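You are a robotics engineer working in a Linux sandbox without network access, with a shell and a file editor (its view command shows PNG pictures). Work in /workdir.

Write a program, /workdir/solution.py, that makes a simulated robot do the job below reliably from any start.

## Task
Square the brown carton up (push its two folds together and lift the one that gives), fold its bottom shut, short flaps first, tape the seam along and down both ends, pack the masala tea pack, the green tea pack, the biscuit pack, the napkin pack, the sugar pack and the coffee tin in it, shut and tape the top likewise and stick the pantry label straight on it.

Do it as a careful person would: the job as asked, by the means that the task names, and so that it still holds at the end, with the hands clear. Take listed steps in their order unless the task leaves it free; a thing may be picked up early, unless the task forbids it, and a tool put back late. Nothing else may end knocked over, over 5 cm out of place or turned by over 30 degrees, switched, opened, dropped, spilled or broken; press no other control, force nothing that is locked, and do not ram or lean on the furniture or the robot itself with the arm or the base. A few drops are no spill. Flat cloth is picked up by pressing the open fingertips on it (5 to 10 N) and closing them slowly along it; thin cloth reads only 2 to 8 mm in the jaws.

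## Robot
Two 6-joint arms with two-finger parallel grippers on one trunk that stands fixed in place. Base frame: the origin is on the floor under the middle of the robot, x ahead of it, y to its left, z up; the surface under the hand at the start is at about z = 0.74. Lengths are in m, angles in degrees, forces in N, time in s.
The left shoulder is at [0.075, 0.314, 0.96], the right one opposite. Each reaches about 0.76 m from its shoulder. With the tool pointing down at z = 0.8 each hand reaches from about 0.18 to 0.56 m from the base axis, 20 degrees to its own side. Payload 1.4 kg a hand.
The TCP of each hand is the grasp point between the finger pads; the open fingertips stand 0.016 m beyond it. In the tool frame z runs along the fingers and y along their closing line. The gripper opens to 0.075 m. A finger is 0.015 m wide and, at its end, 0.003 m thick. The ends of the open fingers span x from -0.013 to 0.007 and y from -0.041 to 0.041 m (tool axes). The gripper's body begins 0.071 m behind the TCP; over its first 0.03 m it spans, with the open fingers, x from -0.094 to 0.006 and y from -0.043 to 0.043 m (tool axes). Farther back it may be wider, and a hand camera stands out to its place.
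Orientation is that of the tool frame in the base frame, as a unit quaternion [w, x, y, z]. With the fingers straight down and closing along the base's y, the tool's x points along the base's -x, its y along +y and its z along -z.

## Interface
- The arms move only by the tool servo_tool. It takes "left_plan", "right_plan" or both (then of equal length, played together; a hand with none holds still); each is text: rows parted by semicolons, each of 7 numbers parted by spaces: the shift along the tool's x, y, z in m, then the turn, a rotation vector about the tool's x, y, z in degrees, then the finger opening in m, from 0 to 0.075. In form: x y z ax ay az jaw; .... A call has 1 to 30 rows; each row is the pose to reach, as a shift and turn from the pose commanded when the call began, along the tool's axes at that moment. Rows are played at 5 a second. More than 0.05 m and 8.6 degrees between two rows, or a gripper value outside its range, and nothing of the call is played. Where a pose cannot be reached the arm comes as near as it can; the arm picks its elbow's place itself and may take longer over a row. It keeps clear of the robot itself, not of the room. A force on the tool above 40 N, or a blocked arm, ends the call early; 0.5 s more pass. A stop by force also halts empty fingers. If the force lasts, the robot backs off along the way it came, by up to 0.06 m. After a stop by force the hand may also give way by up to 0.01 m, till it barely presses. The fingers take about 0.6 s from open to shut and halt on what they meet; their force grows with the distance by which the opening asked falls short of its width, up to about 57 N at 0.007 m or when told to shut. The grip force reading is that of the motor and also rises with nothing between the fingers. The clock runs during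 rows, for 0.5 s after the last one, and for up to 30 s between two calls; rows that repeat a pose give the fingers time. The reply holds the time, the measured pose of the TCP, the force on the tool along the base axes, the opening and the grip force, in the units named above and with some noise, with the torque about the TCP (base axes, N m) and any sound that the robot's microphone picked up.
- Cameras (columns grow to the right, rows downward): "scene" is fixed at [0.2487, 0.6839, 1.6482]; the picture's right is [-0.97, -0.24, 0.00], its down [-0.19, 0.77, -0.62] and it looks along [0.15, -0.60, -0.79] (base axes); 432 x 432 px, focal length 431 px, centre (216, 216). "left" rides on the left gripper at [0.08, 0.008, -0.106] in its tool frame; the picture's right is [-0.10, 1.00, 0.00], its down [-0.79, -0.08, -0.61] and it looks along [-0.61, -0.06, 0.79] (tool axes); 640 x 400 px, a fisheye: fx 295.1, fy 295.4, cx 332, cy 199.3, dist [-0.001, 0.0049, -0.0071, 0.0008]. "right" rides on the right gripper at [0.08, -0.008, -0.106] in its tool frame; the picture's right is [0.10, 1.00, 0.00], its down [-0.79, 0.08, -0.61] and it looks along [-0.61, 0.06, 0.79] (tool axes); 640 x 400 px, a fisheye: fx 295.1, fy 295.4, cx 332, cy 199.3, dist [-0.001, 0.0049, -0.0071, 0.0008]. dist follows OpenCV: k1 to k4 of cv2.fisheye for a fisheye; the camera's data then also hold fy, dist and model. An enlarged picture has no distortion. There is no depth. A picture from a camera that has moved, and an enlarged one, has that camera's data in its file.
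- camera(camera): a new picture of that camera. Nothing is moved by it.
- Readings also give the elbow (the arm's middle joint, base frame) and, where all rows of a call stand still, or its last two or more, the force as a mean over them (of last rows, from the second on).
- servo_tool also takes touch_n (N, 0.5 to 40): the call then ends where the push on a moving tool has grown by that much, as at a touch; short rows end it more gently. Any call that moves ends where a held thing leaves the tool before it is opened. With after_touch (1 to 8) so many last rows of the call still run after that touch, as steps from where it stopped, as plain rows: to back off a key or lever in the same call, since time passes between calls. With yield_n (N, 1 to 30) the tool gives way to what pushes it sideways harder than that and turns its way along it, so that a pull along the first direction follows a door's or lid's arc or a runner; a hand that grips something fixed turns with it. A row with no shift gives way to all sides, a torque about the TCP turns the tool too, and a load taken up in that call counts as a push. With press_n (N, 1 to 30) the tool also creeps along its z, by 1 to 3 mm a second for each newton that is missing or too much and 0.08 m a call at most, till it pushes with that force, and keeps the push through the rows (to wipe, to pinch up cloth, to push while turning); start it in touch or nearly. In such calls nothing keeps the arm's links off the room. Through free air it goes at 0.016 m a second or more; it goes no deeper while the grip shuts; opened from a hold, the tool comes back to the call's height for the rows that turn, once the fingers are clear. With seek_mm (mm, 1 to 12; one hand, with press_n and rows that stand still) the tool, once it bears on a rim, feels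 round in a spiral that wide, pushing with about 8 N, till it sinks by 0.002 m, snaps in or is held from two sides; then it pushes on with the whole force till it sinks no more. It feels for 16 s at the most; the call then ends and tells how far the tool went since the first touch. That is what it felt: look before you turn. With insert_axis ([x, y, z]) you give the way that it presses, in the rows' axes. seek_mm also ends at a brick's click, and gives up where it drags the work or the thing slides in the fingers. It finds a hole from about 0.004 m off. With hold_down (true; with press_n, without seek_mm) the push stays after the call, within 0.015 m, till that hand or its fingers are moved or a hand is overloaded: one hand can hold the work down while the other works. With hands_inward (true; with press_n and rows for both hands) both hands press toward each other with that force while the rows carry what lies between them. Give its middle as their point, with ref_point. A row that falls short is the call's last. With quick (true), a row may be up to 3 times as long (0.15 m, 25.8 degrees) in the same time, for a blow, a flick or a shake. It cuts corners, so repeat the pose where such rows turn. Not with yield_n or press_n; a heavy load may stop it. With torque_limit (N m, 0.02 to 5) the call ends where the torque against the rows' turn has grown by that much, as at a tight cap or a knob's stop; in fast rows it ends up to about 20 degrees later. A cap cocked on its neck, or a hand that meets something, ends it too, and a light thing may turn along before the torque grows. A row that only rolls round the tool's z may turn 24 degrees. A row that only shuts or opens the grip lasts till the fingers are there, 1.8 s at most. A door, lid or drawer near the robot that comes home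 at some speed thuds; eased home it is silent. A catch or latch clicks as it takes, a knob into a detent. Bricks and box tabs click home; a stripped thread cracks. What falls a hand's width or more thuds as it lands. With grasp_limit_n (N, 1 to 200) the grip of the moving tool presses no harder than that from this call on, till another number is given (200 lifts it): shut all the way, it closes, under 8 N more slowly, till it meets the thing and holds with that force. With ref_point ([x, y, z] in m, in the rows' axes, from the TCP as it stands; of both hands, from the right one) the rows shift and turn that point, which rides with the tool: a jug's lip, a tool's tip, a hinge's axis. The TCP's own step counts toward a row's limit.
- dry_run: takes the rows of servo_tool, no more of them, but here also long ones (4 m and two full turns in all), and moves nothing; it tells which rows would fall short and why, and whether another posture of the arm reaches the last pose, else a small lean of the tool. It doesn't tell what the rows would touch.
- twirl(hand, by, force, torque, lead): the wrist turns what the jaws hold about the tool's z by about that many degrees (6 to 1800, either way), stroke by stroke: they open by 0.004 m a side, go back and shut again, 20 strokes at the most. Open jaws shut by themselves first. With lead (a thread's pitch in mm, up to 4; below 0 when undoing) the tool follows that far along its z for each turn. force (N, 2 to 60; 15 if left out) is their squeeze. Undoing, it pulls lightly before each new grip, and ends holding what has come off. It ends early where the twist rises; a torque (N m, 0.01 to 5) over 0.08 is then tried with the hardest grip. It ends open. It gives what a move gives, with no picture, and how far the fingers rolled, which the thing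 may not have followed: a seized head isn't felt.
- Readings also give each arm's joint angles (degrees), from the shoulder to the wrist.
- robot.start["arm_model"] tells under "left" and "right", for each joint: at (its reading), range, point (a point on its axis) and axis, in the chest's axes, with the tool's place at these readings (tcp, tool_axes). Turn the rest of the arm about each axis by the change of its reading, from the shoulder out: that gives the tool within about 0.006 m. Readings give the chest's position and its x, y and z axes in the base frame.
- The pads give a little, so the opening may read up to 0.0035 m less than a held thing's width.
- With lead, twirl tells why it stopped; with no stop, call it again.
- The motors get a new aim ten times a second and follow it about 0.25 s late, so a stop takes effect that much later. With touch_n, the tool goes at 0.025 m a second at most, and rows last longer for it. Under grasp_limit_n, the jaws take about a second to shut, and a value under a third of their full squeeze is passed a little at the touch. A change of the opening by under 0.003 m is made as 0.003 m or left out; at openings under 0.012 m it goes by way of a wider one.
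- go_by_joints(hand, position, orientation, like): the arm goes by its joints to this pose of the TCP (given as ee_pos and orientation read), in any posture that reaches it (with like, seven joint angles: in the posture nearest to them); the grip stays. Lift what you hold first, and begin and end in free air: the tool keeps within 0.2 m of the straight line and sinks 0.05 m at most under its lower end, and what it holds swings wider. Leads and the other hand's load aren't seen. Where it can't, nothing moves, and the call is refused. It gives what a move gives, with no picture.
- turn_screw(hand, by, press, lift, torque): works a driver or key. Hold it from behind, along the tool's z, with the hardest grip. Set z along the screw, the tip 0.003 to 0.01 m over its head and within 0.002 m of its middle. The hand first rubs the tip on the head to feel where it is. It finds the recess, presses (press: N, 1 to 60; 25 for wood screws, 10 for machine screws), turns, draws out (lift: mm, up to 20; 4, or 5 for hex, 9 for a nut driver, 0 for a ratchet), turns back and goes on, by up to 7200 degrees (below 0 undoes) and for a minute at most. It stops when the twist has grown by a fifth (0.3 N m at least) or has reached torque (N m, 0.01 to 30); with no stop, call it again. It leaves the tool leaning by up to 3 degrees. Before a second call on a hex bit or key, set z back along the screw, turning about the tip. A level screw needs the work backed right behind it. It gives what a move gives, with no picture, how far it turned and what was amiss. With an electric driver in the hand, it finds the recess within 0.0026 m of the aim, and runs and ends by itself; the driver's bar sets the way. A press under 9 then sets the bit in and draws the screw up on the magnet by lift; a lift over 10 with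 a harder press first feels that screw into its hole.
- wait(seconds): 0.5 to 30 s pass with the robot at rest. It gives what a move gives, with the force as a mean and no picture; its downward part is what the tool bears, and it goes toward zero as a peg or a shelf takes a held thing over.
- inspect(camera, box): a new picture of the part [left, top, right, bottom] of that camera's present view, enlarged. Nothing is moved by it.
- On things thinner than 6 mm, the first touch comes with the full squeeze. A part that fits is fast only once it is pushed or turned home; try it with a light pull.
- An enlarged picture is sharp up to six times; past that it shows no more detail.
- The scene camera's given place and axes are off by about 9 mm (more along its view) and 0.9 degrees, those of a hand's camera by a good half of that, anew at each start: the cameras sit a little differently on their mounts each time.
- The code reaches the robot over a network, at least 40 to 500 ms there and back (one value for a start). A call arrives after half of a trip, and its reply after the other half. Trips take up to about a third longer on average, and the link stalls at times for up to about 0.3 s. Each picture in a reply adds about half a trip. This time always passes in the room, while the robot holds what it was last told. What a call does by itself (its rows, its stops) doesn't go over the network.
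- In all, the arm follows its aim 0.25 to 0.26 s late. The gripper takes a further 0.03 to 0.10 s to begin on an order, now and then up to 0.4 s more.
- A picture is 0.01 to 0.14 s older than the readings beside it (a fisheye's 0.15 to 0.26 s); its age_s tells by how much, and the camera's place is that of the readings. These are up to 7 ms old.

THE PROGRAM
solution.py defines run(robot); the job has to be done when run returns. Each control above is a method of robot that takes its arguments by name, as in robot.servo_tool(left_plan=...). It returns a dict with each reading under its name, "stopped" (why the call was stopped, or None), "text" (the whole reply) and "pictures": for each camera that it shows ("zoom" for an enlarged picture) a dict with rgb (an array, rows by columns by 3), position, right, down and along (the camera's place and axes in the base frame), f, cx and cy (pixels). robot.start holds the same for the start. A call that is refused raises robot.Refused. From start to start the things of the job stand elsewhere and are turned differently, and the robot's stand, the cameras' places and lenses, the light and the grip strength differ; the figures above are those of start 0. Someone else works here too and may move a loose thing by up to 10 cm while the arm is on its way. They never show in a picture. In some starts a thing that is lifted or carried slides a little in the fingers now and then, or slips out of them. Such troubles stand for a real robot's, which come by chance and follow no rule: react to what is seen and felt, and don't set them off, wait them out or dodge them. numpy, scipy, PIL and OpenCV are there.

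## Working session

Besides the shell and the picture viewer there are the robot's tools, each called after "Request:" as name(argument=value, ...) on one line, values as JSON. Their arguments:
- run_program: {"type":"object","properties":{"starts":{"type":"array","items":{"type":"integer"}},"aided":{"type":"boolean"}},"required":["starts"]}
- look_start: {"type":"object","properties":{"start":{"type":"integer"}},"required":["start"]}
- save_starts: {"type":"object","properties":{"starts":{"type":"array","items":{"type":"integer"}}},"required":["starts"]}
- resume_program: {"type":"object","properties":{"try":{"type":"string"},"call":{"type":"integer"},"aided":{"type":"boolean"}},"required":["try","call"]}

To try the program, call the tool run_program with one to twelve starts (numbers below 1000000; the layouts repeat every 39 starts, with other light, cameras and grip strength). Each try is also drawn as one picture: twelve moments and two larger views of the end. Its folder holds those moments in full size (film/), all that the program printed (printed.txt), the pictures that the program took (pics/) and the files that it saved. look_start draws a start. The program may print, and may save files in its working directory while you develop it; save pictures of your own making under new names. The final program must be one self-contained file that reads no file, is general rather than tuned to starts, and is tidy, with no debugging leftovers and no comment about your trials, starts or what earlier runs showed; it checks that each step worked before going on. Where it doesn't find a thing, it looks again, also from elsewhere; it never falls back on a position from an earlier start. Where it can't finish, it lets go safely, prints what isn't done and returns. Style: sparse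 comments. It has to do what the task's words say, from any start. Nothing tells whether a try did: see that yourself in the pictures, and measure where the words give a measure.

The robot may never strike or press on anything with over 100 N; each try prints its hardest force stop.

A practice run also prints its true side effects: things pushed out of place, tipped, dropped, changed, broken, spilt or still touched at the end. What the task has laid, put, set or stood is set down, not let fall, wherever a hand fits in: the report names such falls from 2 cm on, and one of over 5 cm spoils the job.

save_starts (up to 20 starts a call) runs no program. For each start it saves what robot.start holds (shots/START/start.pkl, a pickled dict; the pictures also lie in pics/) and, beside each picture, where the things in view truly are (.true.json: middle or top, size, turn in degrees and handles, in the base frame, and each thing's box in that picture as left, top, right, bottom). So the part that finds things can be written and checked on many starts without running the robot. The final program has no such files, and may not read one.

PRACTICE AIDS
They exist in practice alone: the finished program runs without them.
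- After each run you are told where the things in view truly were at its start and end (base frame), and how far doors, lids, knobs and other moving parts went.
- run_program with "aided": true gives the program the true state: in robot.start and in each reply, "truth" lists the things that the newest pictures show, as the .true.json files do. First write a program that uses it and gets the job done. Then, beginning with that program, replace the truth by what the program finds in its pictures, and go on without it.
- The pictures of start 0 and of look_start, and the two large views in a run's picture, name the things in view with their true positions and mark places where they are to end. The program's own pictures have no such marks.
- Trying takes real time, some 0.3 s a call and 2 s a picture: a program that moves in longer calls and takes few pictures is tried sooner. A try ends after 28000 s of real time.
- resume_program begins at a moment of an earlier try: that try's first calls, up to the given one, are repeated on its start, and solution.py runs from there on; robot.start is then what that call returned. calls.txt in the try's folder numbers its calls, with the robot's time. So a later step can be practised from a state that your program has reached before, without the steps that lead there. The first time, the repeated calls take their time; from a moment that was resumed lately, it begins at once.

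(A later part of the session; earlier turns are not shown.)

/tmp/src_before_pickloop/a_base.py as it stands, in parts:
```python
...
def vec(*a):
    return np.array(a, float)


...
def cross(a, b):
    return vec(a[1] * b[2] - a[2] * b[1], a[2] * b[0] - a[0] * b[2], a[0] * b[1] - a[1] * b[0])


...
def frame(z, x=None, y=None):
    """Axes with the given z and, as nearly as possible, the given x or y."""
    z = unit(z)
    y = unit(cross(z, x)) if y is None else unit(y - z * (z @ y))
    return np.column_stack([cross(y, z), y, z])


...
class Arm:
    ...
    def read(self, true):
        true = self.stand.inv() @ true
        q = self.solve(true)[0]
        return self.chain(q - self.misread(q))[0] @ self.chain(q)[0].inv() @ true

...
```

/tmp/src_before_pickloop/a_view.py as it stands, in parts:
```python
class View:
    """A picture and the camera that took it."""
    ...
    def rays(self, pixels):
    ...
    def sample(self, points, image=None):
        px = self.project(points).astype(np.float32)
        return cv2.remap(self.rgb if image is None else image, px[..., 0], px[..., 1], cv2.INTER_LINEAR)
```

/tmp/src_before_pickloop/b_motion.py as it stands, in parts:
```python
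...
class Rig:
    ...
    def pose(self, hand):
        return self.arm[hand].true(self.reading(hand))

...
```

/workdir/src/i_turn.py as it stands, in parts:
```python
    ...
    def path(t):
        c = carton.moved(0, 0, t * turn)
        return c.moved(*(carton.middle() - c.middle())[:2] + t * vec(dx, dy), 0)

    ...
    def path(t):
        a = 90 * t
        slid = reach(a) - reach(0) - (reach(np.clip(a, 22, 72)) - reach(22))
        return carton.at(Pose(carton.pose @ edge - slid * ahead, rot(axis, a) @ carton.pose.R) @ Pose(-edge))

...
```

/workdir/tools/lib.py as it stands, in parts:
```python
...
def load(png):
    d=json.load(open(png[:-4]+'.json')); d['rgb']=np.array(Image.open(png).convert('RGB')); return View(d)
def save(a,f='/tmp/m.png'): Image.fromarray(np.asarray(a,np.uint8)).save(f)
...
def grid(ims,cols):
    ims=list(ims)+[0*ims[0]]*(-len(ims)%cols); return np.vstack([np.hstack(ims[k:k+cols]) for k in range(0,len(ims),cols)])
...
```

View /workdir/runs/124_start442/film.png

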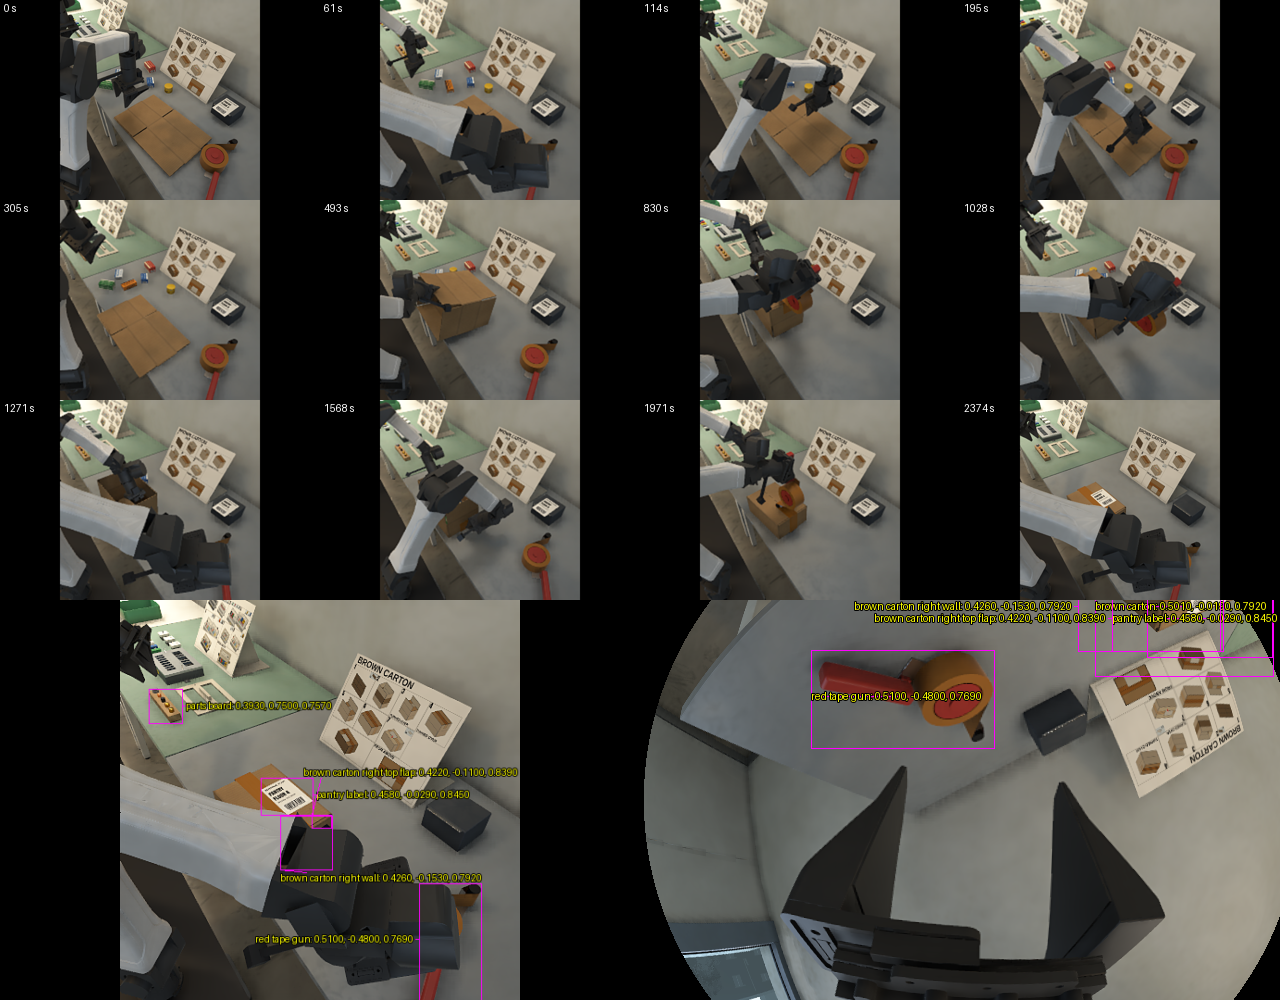

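```bash
cd /workdir; cat src/m_label.py; sed -n 1,420p src/k_tape.py | grep -n "^def \|^[A-Z_, ]* = " ; ls runs/124_start442/pics | grep png | sort -n | tail -22 | tr '\n' ' '; grep camera runs/124_start442/calls.txt | tail -22 | tr '\n' ';'
```

```text
PINCH, DROOP = -0.042, 14
PEELING = ((-0.055, 0.012), (-0.072, 0.04), (-0.085, 0.085), (-0.085, 0.125))


def label_pinch(label, way, along=PINCH, up=0.0):
    """The hand's pose with its fingertips above and below a spot on the label's middle line."""
    pitch, swerve, flip = way
    R = label.R @ rot(Y, pitch)
    R = frame(R @ rot(Z, swerve) @ X, y=flip * R[:, 2])
    return Pose(label @ vec(along, 0, up) - R @ TIP, R)


def label_place(carton, side):
    """On a long flap, beside the seam and along it."""
    return carton.pose @ Pose(vec(side * 0.043, -0.01, CARD / 2), rot(Z, 90))


def laying(place, way, slope):
    """The hand's pose with the label's free end at its place and the rest rising at this slope."""
    return label_pinch(place, (25, *way[1:]), 0.057 - 0.1 * cosd(slope), 0.1 * sind(slope))


def fit_label(sight, guess, steps):
    """Fits the label's outline. The steps are those of its place and of its turns about its own axes."""
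    def pose(x):
        return guess @ Pose(x[:3], from_rotvec(np.radians(x[3:])))

    def evidence(p):
        return 2 * np.clip(p.light / 0.3 + 0.3, 0, 1) * (np.linalg.norm(p.tint, axis=2) < 0.3) - 1

    fit = Fit(sight.patches(guess.p, 0.1, 200), evidence, lambda x: [pose(x) @ LABEL], [np.zeros(6)], steps)
    return pose(fit.x), fit.quality


def plan_label(rig, scene):
    """The way to pinch the label and the flap to stick it on, with which both taking and laying are easy."""
    boxes, options = scene.boxes('label', 'carton'), []
    for way in itertools.product((25, 32, 40, 48, 18), (0, -15, 15, -30, 30), (1, -1)):
        poses = [label_pinch(scene.label, way, *step) for step in ((-0.095, 0.015), (PINCH, 0), PEELING[-1])]
        taking = min(ease(rig, 'right', p, scene.boxes('label'), shape=hand_shape(0.04)) for p in poses) - abs(way[0] - 25) / 4 - abs(way[1]) / 6
        for side in (1, -1):
            poses = [laying(label_place(scene.carton, side), way, slope) for slope in (4, 55)]
            options.append((taking + min(ease(rig, 'right', p, boxes) for p in poses), way, side))
    score, way, side = max(options, key=lambda o: o[0]); print('label plan',round(score),way,side)
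    if score < -60:
        raise Failed('the label is out of reach')
    return way, side


def take_label(rig, scene, way):
    """Pinches the end of the label that overhangs the feeder and peels the label off. False if it was not there."""
    rest(rig, scene, 'left')
    rig.travel('right', label_pinch(scene.label, way, -0.095, 0.015), scene.boxes(), jaw=0.04)
    label, quality = fit_label(Sight(rig, [rig.look('right')]), scene.label, (0.005, 0.005, 0.003, 0, 0, 4)); print('label',label,quality,rig.robot.T['pantry label']['centre'])
    if quality < 0.7 or np.linalg.norm(label.p - scene.label.p) > 0.03:
        return False
    rig.move(right=label_pinch(label, way, -0.075), speed=0.06)
    rig.move(right=label_pinch(label, way).shifted(rig.settle('right', label_pinch(label, way, -0.075))), speed=0.04)
    trim = rig.settle('right', label_pinch(label, way))
    rig.move(right=[0.02, 0.01, 0.0, 0.0, 0.0], grasp_limit_n=30); ls(rig,'shut')
    rig.move(right=[label_pinch(label, way, *step).shifted(trim) for step in PEELING], speed=0.04); ls(rig,'peeled')
    return True


def show_label(rig, scene, way, place):
    """Brings the label over its place and looks how it hangs. Returns the way that it is truly held, or None."""
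    hanging = label_pinch(Pose(0 * Z), (-DROOP, *way[1:])).inv()
    rig.load['right'] = np.c_[hanging @ np.array([(0, 0, 0), (0.035, 0.015, 0), (0.035, -0.015, 0)]), (0.04, 0.03, 0.03)]
    rig.travel('right', laying(place, way, 42).shifted(0.045 * Z), scene.boxes('label'), speed=0.1, spin=25)
    guess = rig.pose('right') @ hanging
    rig.travel('left', vantage(rig, 'left', guess @ LABEL, scene.boxes(), guess.R[:, 2]), scene.boxes(), jaw=OPEN)
    seen, quality = fit_label(Sight(rig, [rig.look('left')]), guess, (0.005, 0.005, 0, 0, 4, 4)); print('hanging',guess,seen,quality); ls(rig,'hang')
    askew = yaw_of(guess.inv() @ seen)
    held = quality > 0.6 or rig.width('right') > 0.00015
    return (way[0], way[1] - askew * (abs(askew) > 4 and quality > 0.45), way[2]) if held else None


def dab(rig, place, along, force=0.0, up=0.0):
    """The command with which the left fingertips press on the label."""
    point = place @ vec(along, 0, up)
    return rig.arm['left'].braced(against(point, Z, place.R @ rot(Y, 20) @ frame(-Z, x=X)), [(point, force * Z)])


def lay_label(rig, scene, way, place):
    """The free end touches first. The left hand holds it while the right one lets go, then presses it on all over."""
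    rig.travel('left', dab(rig, place, 0.08, 0, 0.07), scene.boxes(), jaw=0.0)
    above = laying(place, way, 42).shifted(0.015 * Z)
    rig.move(right=above, speed=0.05)
    trim = rig.settle('right', above)
    rig.move(right=[laying(place, way, slope).shifted(trim) for slope in (42, 34, 26, 18, 10, 5)], speed=0.03); ls(rig,'laid')
    rig.move(left=[dab(rig, place, along, *push) for along in (0.045, 0.015) for push in ((0, 0.012), (0,), (7,), (7,), (0,))][:-1], speed=0.05)
    held, rig.load['right'] = rig.cmd['right'].shifted(0.003 * Z), None
    rig.move(right=[(held, 0.012)] * 3 + [held.shifted(-0.035 * place.R[:, 0]), held @ Pose(-0.08 * Z)], speed=0.03); ls(rig,'free')
    rest(rig, scene, 'right')
    rig.move(left=[dab(rig, place, 0.015), dab(rig, place, 0.015, 0, 0.012)], speed=0.05)
    for jaw, spots in ((0.0, np.linspace(0.052, -0.052, 9)), (0.054, np.linspace(-0.052, 0.052, 7))):
        rig.move(left=[(dab(rig, place, along, *push), jaw) for along in spots for push in ((0, 0.012), (0,), (7,), (7,), (0,), (0, 0.012))], speed=0.08); ls(rig,'dabbed')
    rig.move(left=dab(rig, place, 0.052, 0, 0.05))


def stick_label(rig, scene):
    bring(rig, scene, scene.bench, near=0.03, askew=8)
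    for _ in range(4):
        way, side = plan_label(rig, scene)
        place = label_place(scene.carton, side)
        if take_label(rig, scene, way) and (way := show_label(rig, scene, way, place)):
            break
        rig.load['right'] = None
        scene.label = scene.sure('label', find_label(look_round(rig, scene, (2, 4, 5, 6), ['right'])))
    else:
        raise Failed('the label could not be taken')
    scene.label = None
    lay_label(rig, scene, way, place)
    place = label_place(see_carton(rig, scene), side)
    seen, quality = fit_label(scene.sight, place, (0.005, 0.005, 0, 0, 0, 4)); print('stuck',place,seen,quality); ls(rig,'end')
    if quality < 0.5 or angle(seen.R, place.R) > 8:
        raise Failed('the label does not sit straight on the carton')
3:GUN_WEIGHT = vec(-0.01, -0.015, 0), 4.2
4:GUN_BALLS = np.array([(0, 0, 0, 0.056), (0.06, -0.04, 0, 0.034), (0.1045, -0.058, 0.015, 0.015), (0.1045, -0.058, -0.015, 0.015),
6:TAPED_AT = flat((0.01, 0, 7), 0)
9:def gun_grip(lean, way, along, aside=0):
14:TAPING, HANGING = gun_grip(25, -1, -0.083), gun_grip(22, -1, -0.075)
15:TURNING = [gun_grip(20, 1, -0.115)] + [gun_grip(lean, 1, -0.145, aside) for aside in (0, 12, 24) for lean in (20, 30, 40)]
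18:def stands(gun):
22:def gun_reach(rig, grip, *poses):
26:def search_gun(rig, scene):
35:def see_gun(rig, scene):
46:def grasp_gun(rig, scene, grip, squeeze=200):
64:def release_gun(rig, scene, pose, away=Z):
69:def gun_path(start, goal, tip=0):
75:        R = rot(vec(0.25, 1, 0), -15 * sind(pitch) ** 2) @ rot(cross(Z, pose.R[:, 0]), pitch) @ pose.R
85:def hand_path(path, grip, last_grip):
90:def draw_gun(rig, scene, grip, last_grip, goal, tip=0):
100:def slide_gun(rig, scene, goal, askew=8):
110:def gun_grips(gun):
120:def plan_recovery(rig, scene):
154:            R = rot(Z, random.uniform(0, 360))
166:def pull_gun(rig, scene):
172:    R = fingertip_on(rig, 'right', [top(), top() + way], scene.boxes('gun') + [box_of(scene.gun, GUN_HEAD)])
181:def recover_gun(rig, scene):
195:def plan_gun_rest(rig, scene):
212:def hold_gun(rig, scene, grip):
218:def has_gun(rig):
222:def watch_gun(rig, scene, slide=0.007):
239:def take_gun(rig, scene):
254:def put_gun(rig, scene):
271:def gun_over(carton, along, up, lean):
275:    R = np.column_stack([x, y, cross(x, y)])
279:def find_grip(sight, held, grip):
295:def see_grip(rig, scene):
304:def hold_flaps(rig, scene):
307:    R = carton.pose.R @ rot(X, -45) @ frame(-Z, x=Y)
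320:def lift_off(rig, scene):
326:def lay_strip(rig, scene, grip):
377:def strip_holds(rig, scene):
390:def tape_once(rig, scene):
403:def tape_end(rig, scene):
413:def half_turn(rig, scene):
418:def return_gun(rig, scene):
1020_left.png 1021_right.png 1029_left.png 1030_right.png 1038_left.png 1039_right.png 1041_right.png 1052_right.png 1054_left.png 1055_right.png 1060_right.png 1086_right.png 1089_right.png 1095_left.png 1096_right.png 1098_right.png 1101_right.png 1109_right.png 1113_right.png 1122_left.png 1142_left.png 1143_right.png 954 2077.2 s camera;955 2077.4 s camera;963 2106.4 s camera;964 2106.6 s camera;972 2134.7 s camera;973 2134.9 s camera;975 2140.3 s camera;986 2159.4 s camera;988 2163.0 s camera;989 2163.2 s camera;994 2175.2 s camera;1019 2221.8 s camera;1022 2230.6 s camera;1028 2246.5 s camera;1029 2246.7 s camera;1031 2249.7 s camera;1034 2253.4 s camera;1042 2266.6 s camera;1046 2276.1 s camera;1055 2298.0 s camera;1074 2366.1 s camera;1075 2366.3 s camera;
```

```bash
cd /workdir; cat > tools/ends.py <<'E'
import sys,glob,os,numpy as np
from PIL import Image,ImageDraw
exec(open('/workdir/tools/lib.py').read())
# undistorted crop of the carton from the last two hand pictures of each run
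ims=[]
for R in sys.argv[1:]:
    P=sorted(glob.glob(R+'/pics/*.png'),key=lambda f:int(os.path.basename(f).split('_')[0]))[-2:]
    for f in P:
        v=load(f); c=vec(.42,-.03,.8); d=c-v.pose.p; Rm=frame(d,x=np.cross(d,Z)); n=400; fo=n/2/(0.19/np.linalg.norm(d))
        w=View(dict(rgb=v.rgb,position=v.pose.p,along=Rm[:,2],right=Rm[:,0],f=fo,cx=n/2,cy=n/2))
        im=v.sample(v.pose.p+w.rays(np.stack(np.indices((n,n))[::-1],-1))).astype(float)
        im=Image.fromarray(np.clip(im*min(2.2,230/np.percentile(im,99)),0,255).astype(np.uint8)); ImageDraw.Draw(im).text((4,4),R[-8:]+' '+os.path.basename(f),fill=(255,255,0)); ims.append(np.array(im))
save(grid(ims,4))
E
python3 tools/ends.py runs/124_start43[5-9] runs/124_start44[0-2]; sed -n 320,420p src/k_tape.py
```

```text
def lift_off(rig, scene):
    if np.linalg.norm(rig.pose('left').p - scene.carton.pose.p) < 0.13:
        rig.move(left=[rig.pose('left'), rig.pose('left').shifted(scene.carton.pose.R @ vec(0, 0.03, 0.05))], speed=0.06)
        rest(rig, scene, 'left')


def lay_strip(rig, scene, grip):
    """Rolls tape up the right wall and along the seam, and dips the gun beyond the far end, where its blade cuts."""
    carton, trim = scene.carton, np.zeros(3)
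    wall, top, ahead = -LONG / 2 - 0.0137, 0.016, carton.pose.R[:, 1]

    def at(along, up, lean, force=0 * Z):
        gun = gun_over(carton, along, up, lean).shifted(carton.pose.R @ trim)
        return rig.arm['right'].braced(gun @ grip, [(gun @ ROLLER, force)])

    def roller():
        return carton.pose.inv() @ (rig.pose('right') @ grip.inv() @ ROLLER)

    def go(*way, free):
        rig.move(right=[at(*w) for w in way], speed=0.04)
        trim[:] += 0.7 * (vec(0, *way[-1][:2]) - roller()) * free
        gs(rig,scene,f'{np.round(1000*roller()).astype(int).tolist()}',grip,'gun.txt')
        if rig.ended or np.abs(trim).max() > 0.05:
            rig.move(right=[rig.pose('right'), rig.pose('right').shifted(0.06 * Z)], speed=0.06)
            raise Failed('the tape gun was held up')

    rig.travel('right', at(wall - 0.05, -0.055, -32), scene.boxes(), speed=0.08, spin=20)
    if not watch_gun(rig, scene):
        return False
    go((wall - 0.03, -0.055, -32), free=(1, 1, 1))
    go((wall - 0.014, -0.055, -32), free=(1, 1, 1))
    go((wall, -0.055, -32, -ahead), free=(1, 0, 1))
    go((wall, -0.055, -32, -7 * ahead), free=(1, 0, 1))
    against_wall = roller()[1]
    go((wall, -0.035, -31, -7 * ahead), free=(1, 0, 0))
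    for up in np.arange(-0.015, 0.06, 0.008):
        go((wall, up, -28, -6 * ahead), free=(1, 0, 0))
        if roller()[1] > against_wall + 0.008 and roller()[2] > 0:
            break
    trim[2] = roller()[2] - top + 0.003
    go((roller()[1], top, -22, 4 * Z), (-0.10, top, -15, 8 * Z), free=(1, 0, 0))
    go((-0.07, top, -12, 8 * Z), free=(1, 1, 0))
    go((-0.035, top, -10, 8 * Z), free=(1, 1, 0))
    carton.flaps.update(near=90, far=90)
    lift_off(rig, scene)
    for along in (0.0, 0.035, 0.07, 0.1):
        go((along, top, -8, 8 * Z), free=(1, 1, 0))
    rig.heard = ''
    go((0.115, top, -8, 4 * Z), (0.13, top, -8, Z), (0.143, 0, -10), (0.15, -0.012, -10), free=0)
    for up in (-0.02, -0.035):
        if 'snap' not in rig.heard:
            go((0.165, up, -10), free=0)
    rig.move(right=[at(0.17, 0.05, -8), at(0.12, 0.07, -8)], speed=0.06); gs(rig,scene,'cut',grip)
    rig.move(right=at(-0.21, 0.06, -20), speed=0.15)
    return True


def strip_holds(rig, scene):
    """Looks whether the flaps are shut, with tape along the seam and down the right wall."""
    carton = see_carton(rig, scene, flaps=('near', 'far'))
    tail = np.linspace((0, 0, -0.008), (0, 0, -0.036), 10) - (LONG + CARD) / 2 * Y
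    out, along = carton.hinge('right')[1], taped(scene.sight, carton, SEAM, Z)
    rig.travel('right', vantage(rig, 'right', carton.pose @ np.vstack([tail - 0.05 * X, tail + 0.05 * X]), scene.boxes(), out), scene.boxes())
    down = taped(Sight(rig, [rig.look('right')]), carton, tail, out); print('taped', along, down)
    if min(carton.flaps['near'], carton.flaps['far']) < 70 or along < 0.88 or down < 0.75:
        return False
    carton.flaps.update(near=90, far=90)
    return True


def tape_once(rig, scene):
    """Takes the gun, lays a strip and puts the gun down again. False if it did not come to that."""
    take_gun(rig, scene)
    try:
        rig.travel('right', gun_over(scene.carton, -0.23, 0.03, -25) @ HANGING, scene.boxes(), speed=0.08, spin=20); gs(rig,scene,'shown',HANGING)
        grip = watch_gun(rig, scene, 0.022) and see_grip(rig, scene)
        return grip and hold_flaps(rig, scene) and lay_strip(rig, scene, grip)
    finally:
        lift_off(rig, scene)
        put_gun(rig, scene)
        recover_gun(rig, scene)


def tape_end(rig, scene):
    for _ in range(4):
        bring(rig, scene, scene.bench @ TAPED_AT, near=0.025, askew=8)
        if not tape_once(rig, scene):
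            see_carton(rig, scene, flaps=('near', 'far'))
        elif strip_holds(rig, scene):
            return
    raise Failed('the tape does not hold')


def half_turn(rig, scene):
    bring(rig, scene, scene.bench @ TAPED_AT @ flat((0, 0, 180), 0))
    scene.carton = scene.carton.renamed()


def return_gun(rig, scene):
    recover_gun(rig, scene)
    slide_gun(rig, scene, scene.gun_home, 12)
```

View /tmp/m.png

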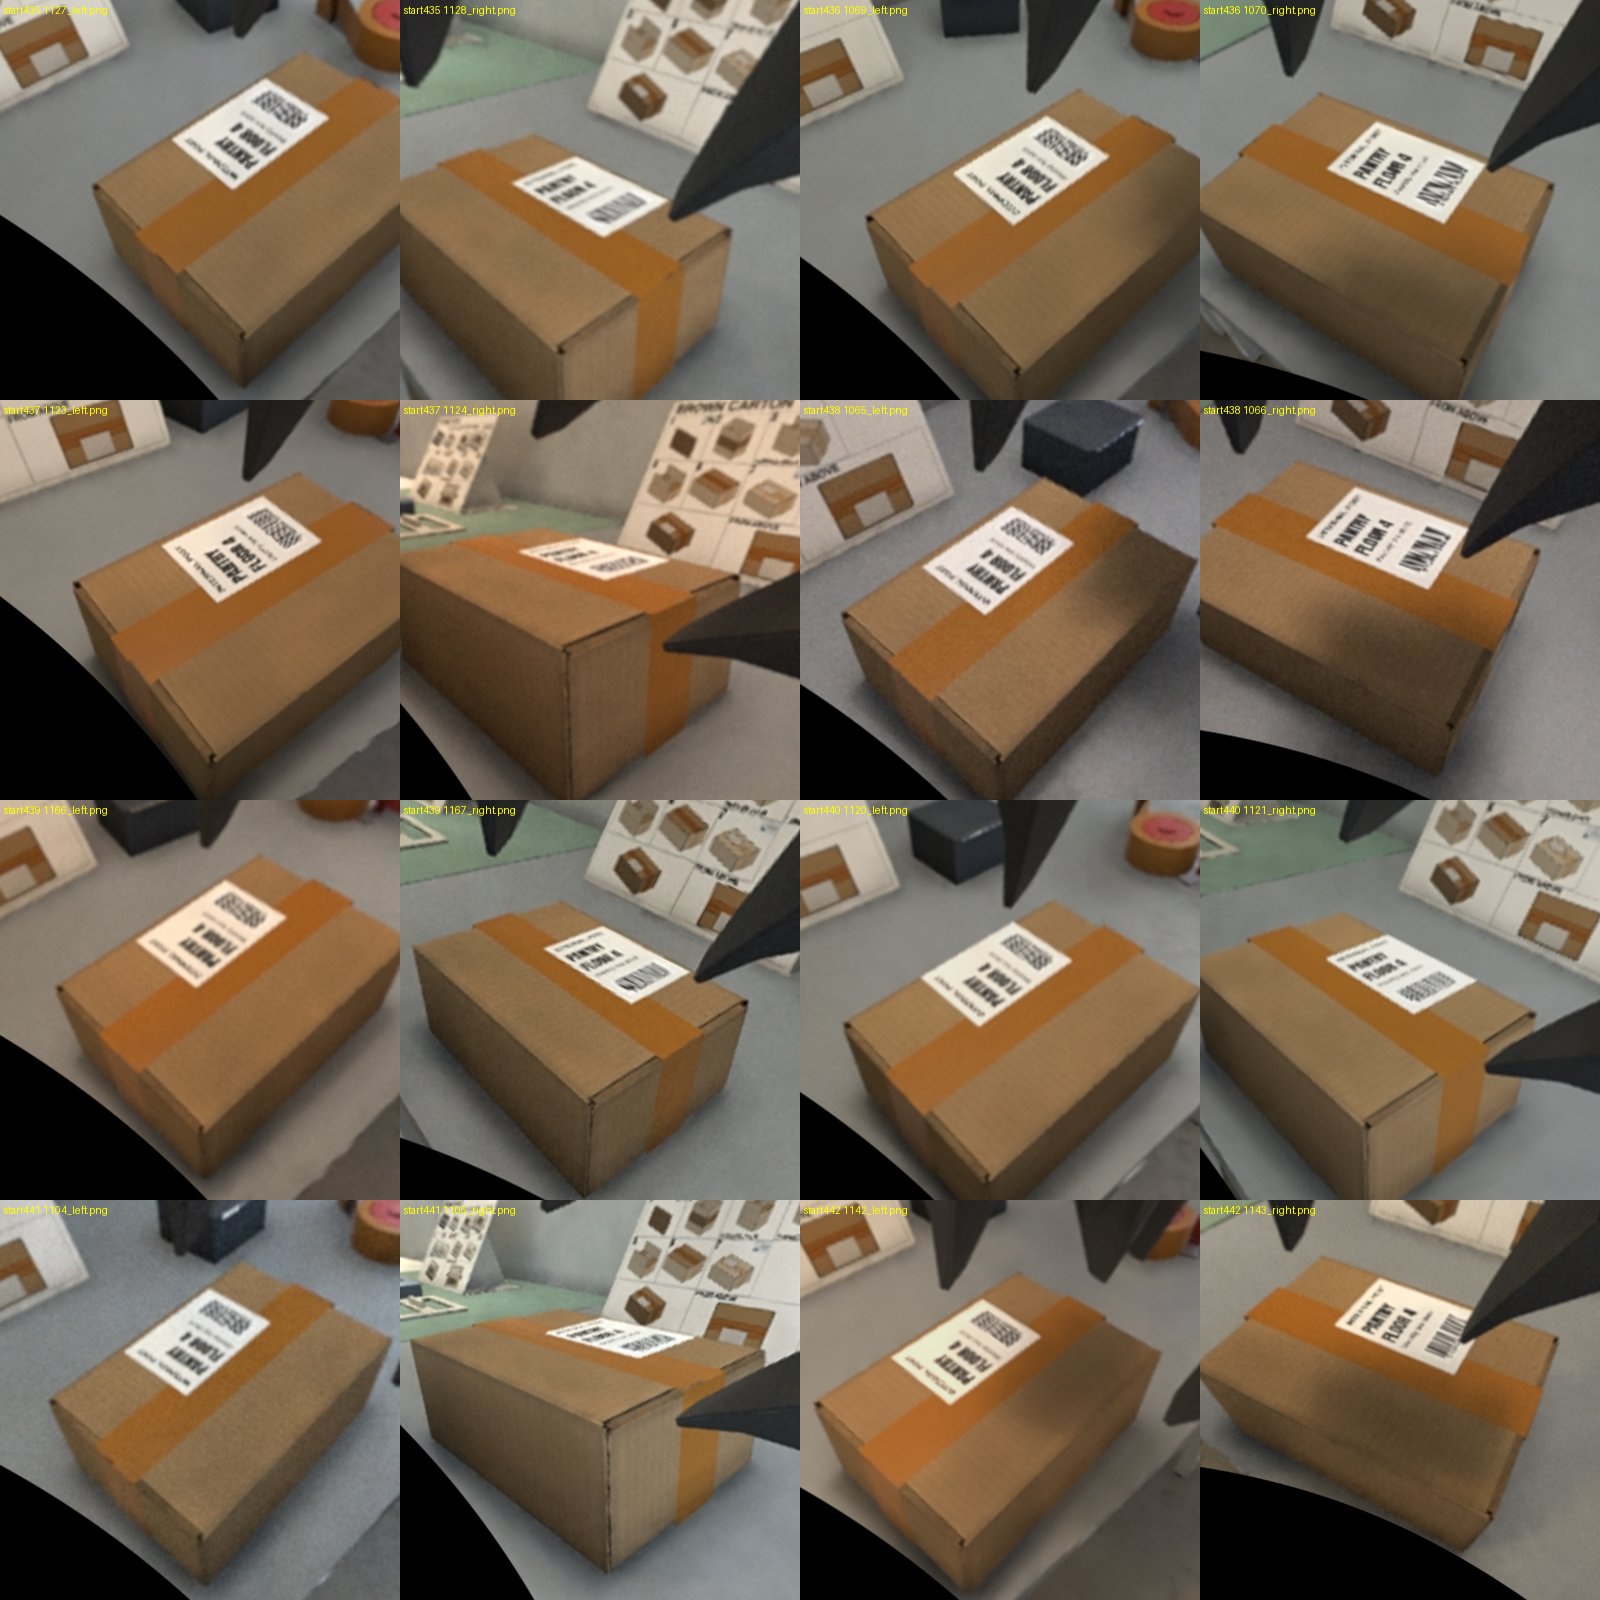

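```bash
cd /workdir; cat src/l_pack.py | sed -n 60,130p
```

```text
def stow(rig, scene, name, grip):
    """Takes a good down the middle of the carton and sets it in its slot. False if it is still outside."""
    x, y, slide = SLOTS[name]
    (across, along, _), (_, width, height) = scene.carton.pose.R.T, GOODS[name][1]
    slot = in_carton(scene.carton, x, y, height / 2 + 0.002)
    at = slot.shifted(abs(slot.R[2, 1]) * width / 2 * Z) @ grip
    over, entry = at.shifted(0.046 * Z), entry_of(scene.carton, in_carton(scene.carton, 0, y + 0.004 * (y < 0), 0) @ grip)
    rig.travel('left', entry, scene.boxes(name), speed=0.12, spin=30)
    if holding(rig, 'left', name):
        rig.move(left=[over.shifted(0.012 * Z - 0.2 * x * across), over], speed=0.08)
        trim = lower_into(rig, over, at, [0 * Z, 0.008 * along, 0.008 * across, -0.008 * across, -0.008 * along, 0.016 * along])
        if trim is not None and holding(rig, 'left', name):
            rig.move(left=[at.shifted(trim - slide * along + up * Z) for up in (0.002, -0.002)], speed=0.04); rp(rig,f'set {(rig.pose("left").p-at.p).round(3)} {good_in(rig,scene,name)}')
            let_go(rig, 'left', opening(name, 0.004))
            rig.move(left=[over.shifted(-slide / 2 * along)] + [entry] * (abs(x) < 0.01), speed=0.08)
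            return True
        rig.move(left=[over, entry], speed=0.08)
    if holding(rig, 'left', name):
        put(rig, scene, name, 'left', grip, scene.goods[name])
        return False
    let_go(rig, 'left', OPEN)
    return not look_for(rig, scene, name)


def restage(rig, scene, name):
    """Moves a good to where the left hand can take it in the way that its slot asks for. The carton makes way if it must."""
    def suits(spot, spare=0.0):
        boxes = scene.boxes(name, 'carton') + [(pose, half + spare / 2) for pose, half in walls]
        return packing_way(rig, name, spot, boxes) and packing_way(rig, name, spot.shifted(spare * unit((spot.p - rig.arm['left'].base) * (1, 1, 0))), [])

    zones, walls, aside = [(scene.carton.pose, vec(0.11, 0.15, 0))], scene.carton.boxes(), False
    for tries in range(8):
        if suits(scene.goods[name]):
            return
        spots = (s for spare, spacing in ((0.025, 0.03), (0.025, 0.016), (0, 0.016)) for s in free_spots(scene, name, zones, spacing) if suits(s, spare))
        if plan := plan_carry(rig, scene, name, spots, ['left']):
            carry(rig, scene, name, *plan)
        elif tries % 2 and (move := plan_unblocking(rig, scene, name, zones)):
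            carry(rig, scene, *move)
        elif plan := plan_drag(rig, scene, name):
            drag(rig, scene, name, *plan)
        elif not aside:
            bring(rig, scene, scene.stowage @ flat((0.02, -0.11, 0), 0), near=0.03, askew=8)
            aside = True
    raise Failed(f'the {name} is out of reach')


def pack_good(rig, scene, name):
    for _ in range(8):
        bring(rig, scene, scene.stowage @ flat((0, 0.005, -3), 0), near=0.02, askew=5)
        way = packing_way(rig, name, scene.goods[name], scene.boxes(name))
        if way is None:
            restage(rig, scene, name)
        elif grip := pick(rig, scene, name, 'left', way):
            if stow(rig, scene, name, grip):
                return
            see_carton(rig, scene)
    raise Failed(f'the {name} could not be packed')


def pack(rig, scene):
    for name in [name for name in SLOTS if name in scene.goods]:
        pack_good(rig, scene, name)
        del scene.goods[name]
        for _ in range(3):
            placed = abs(SLOTS[name][0]) < 0.01 or push_aside(rig, scene, name)
            see_carton(rig, scene)
            if placed:
                break
```

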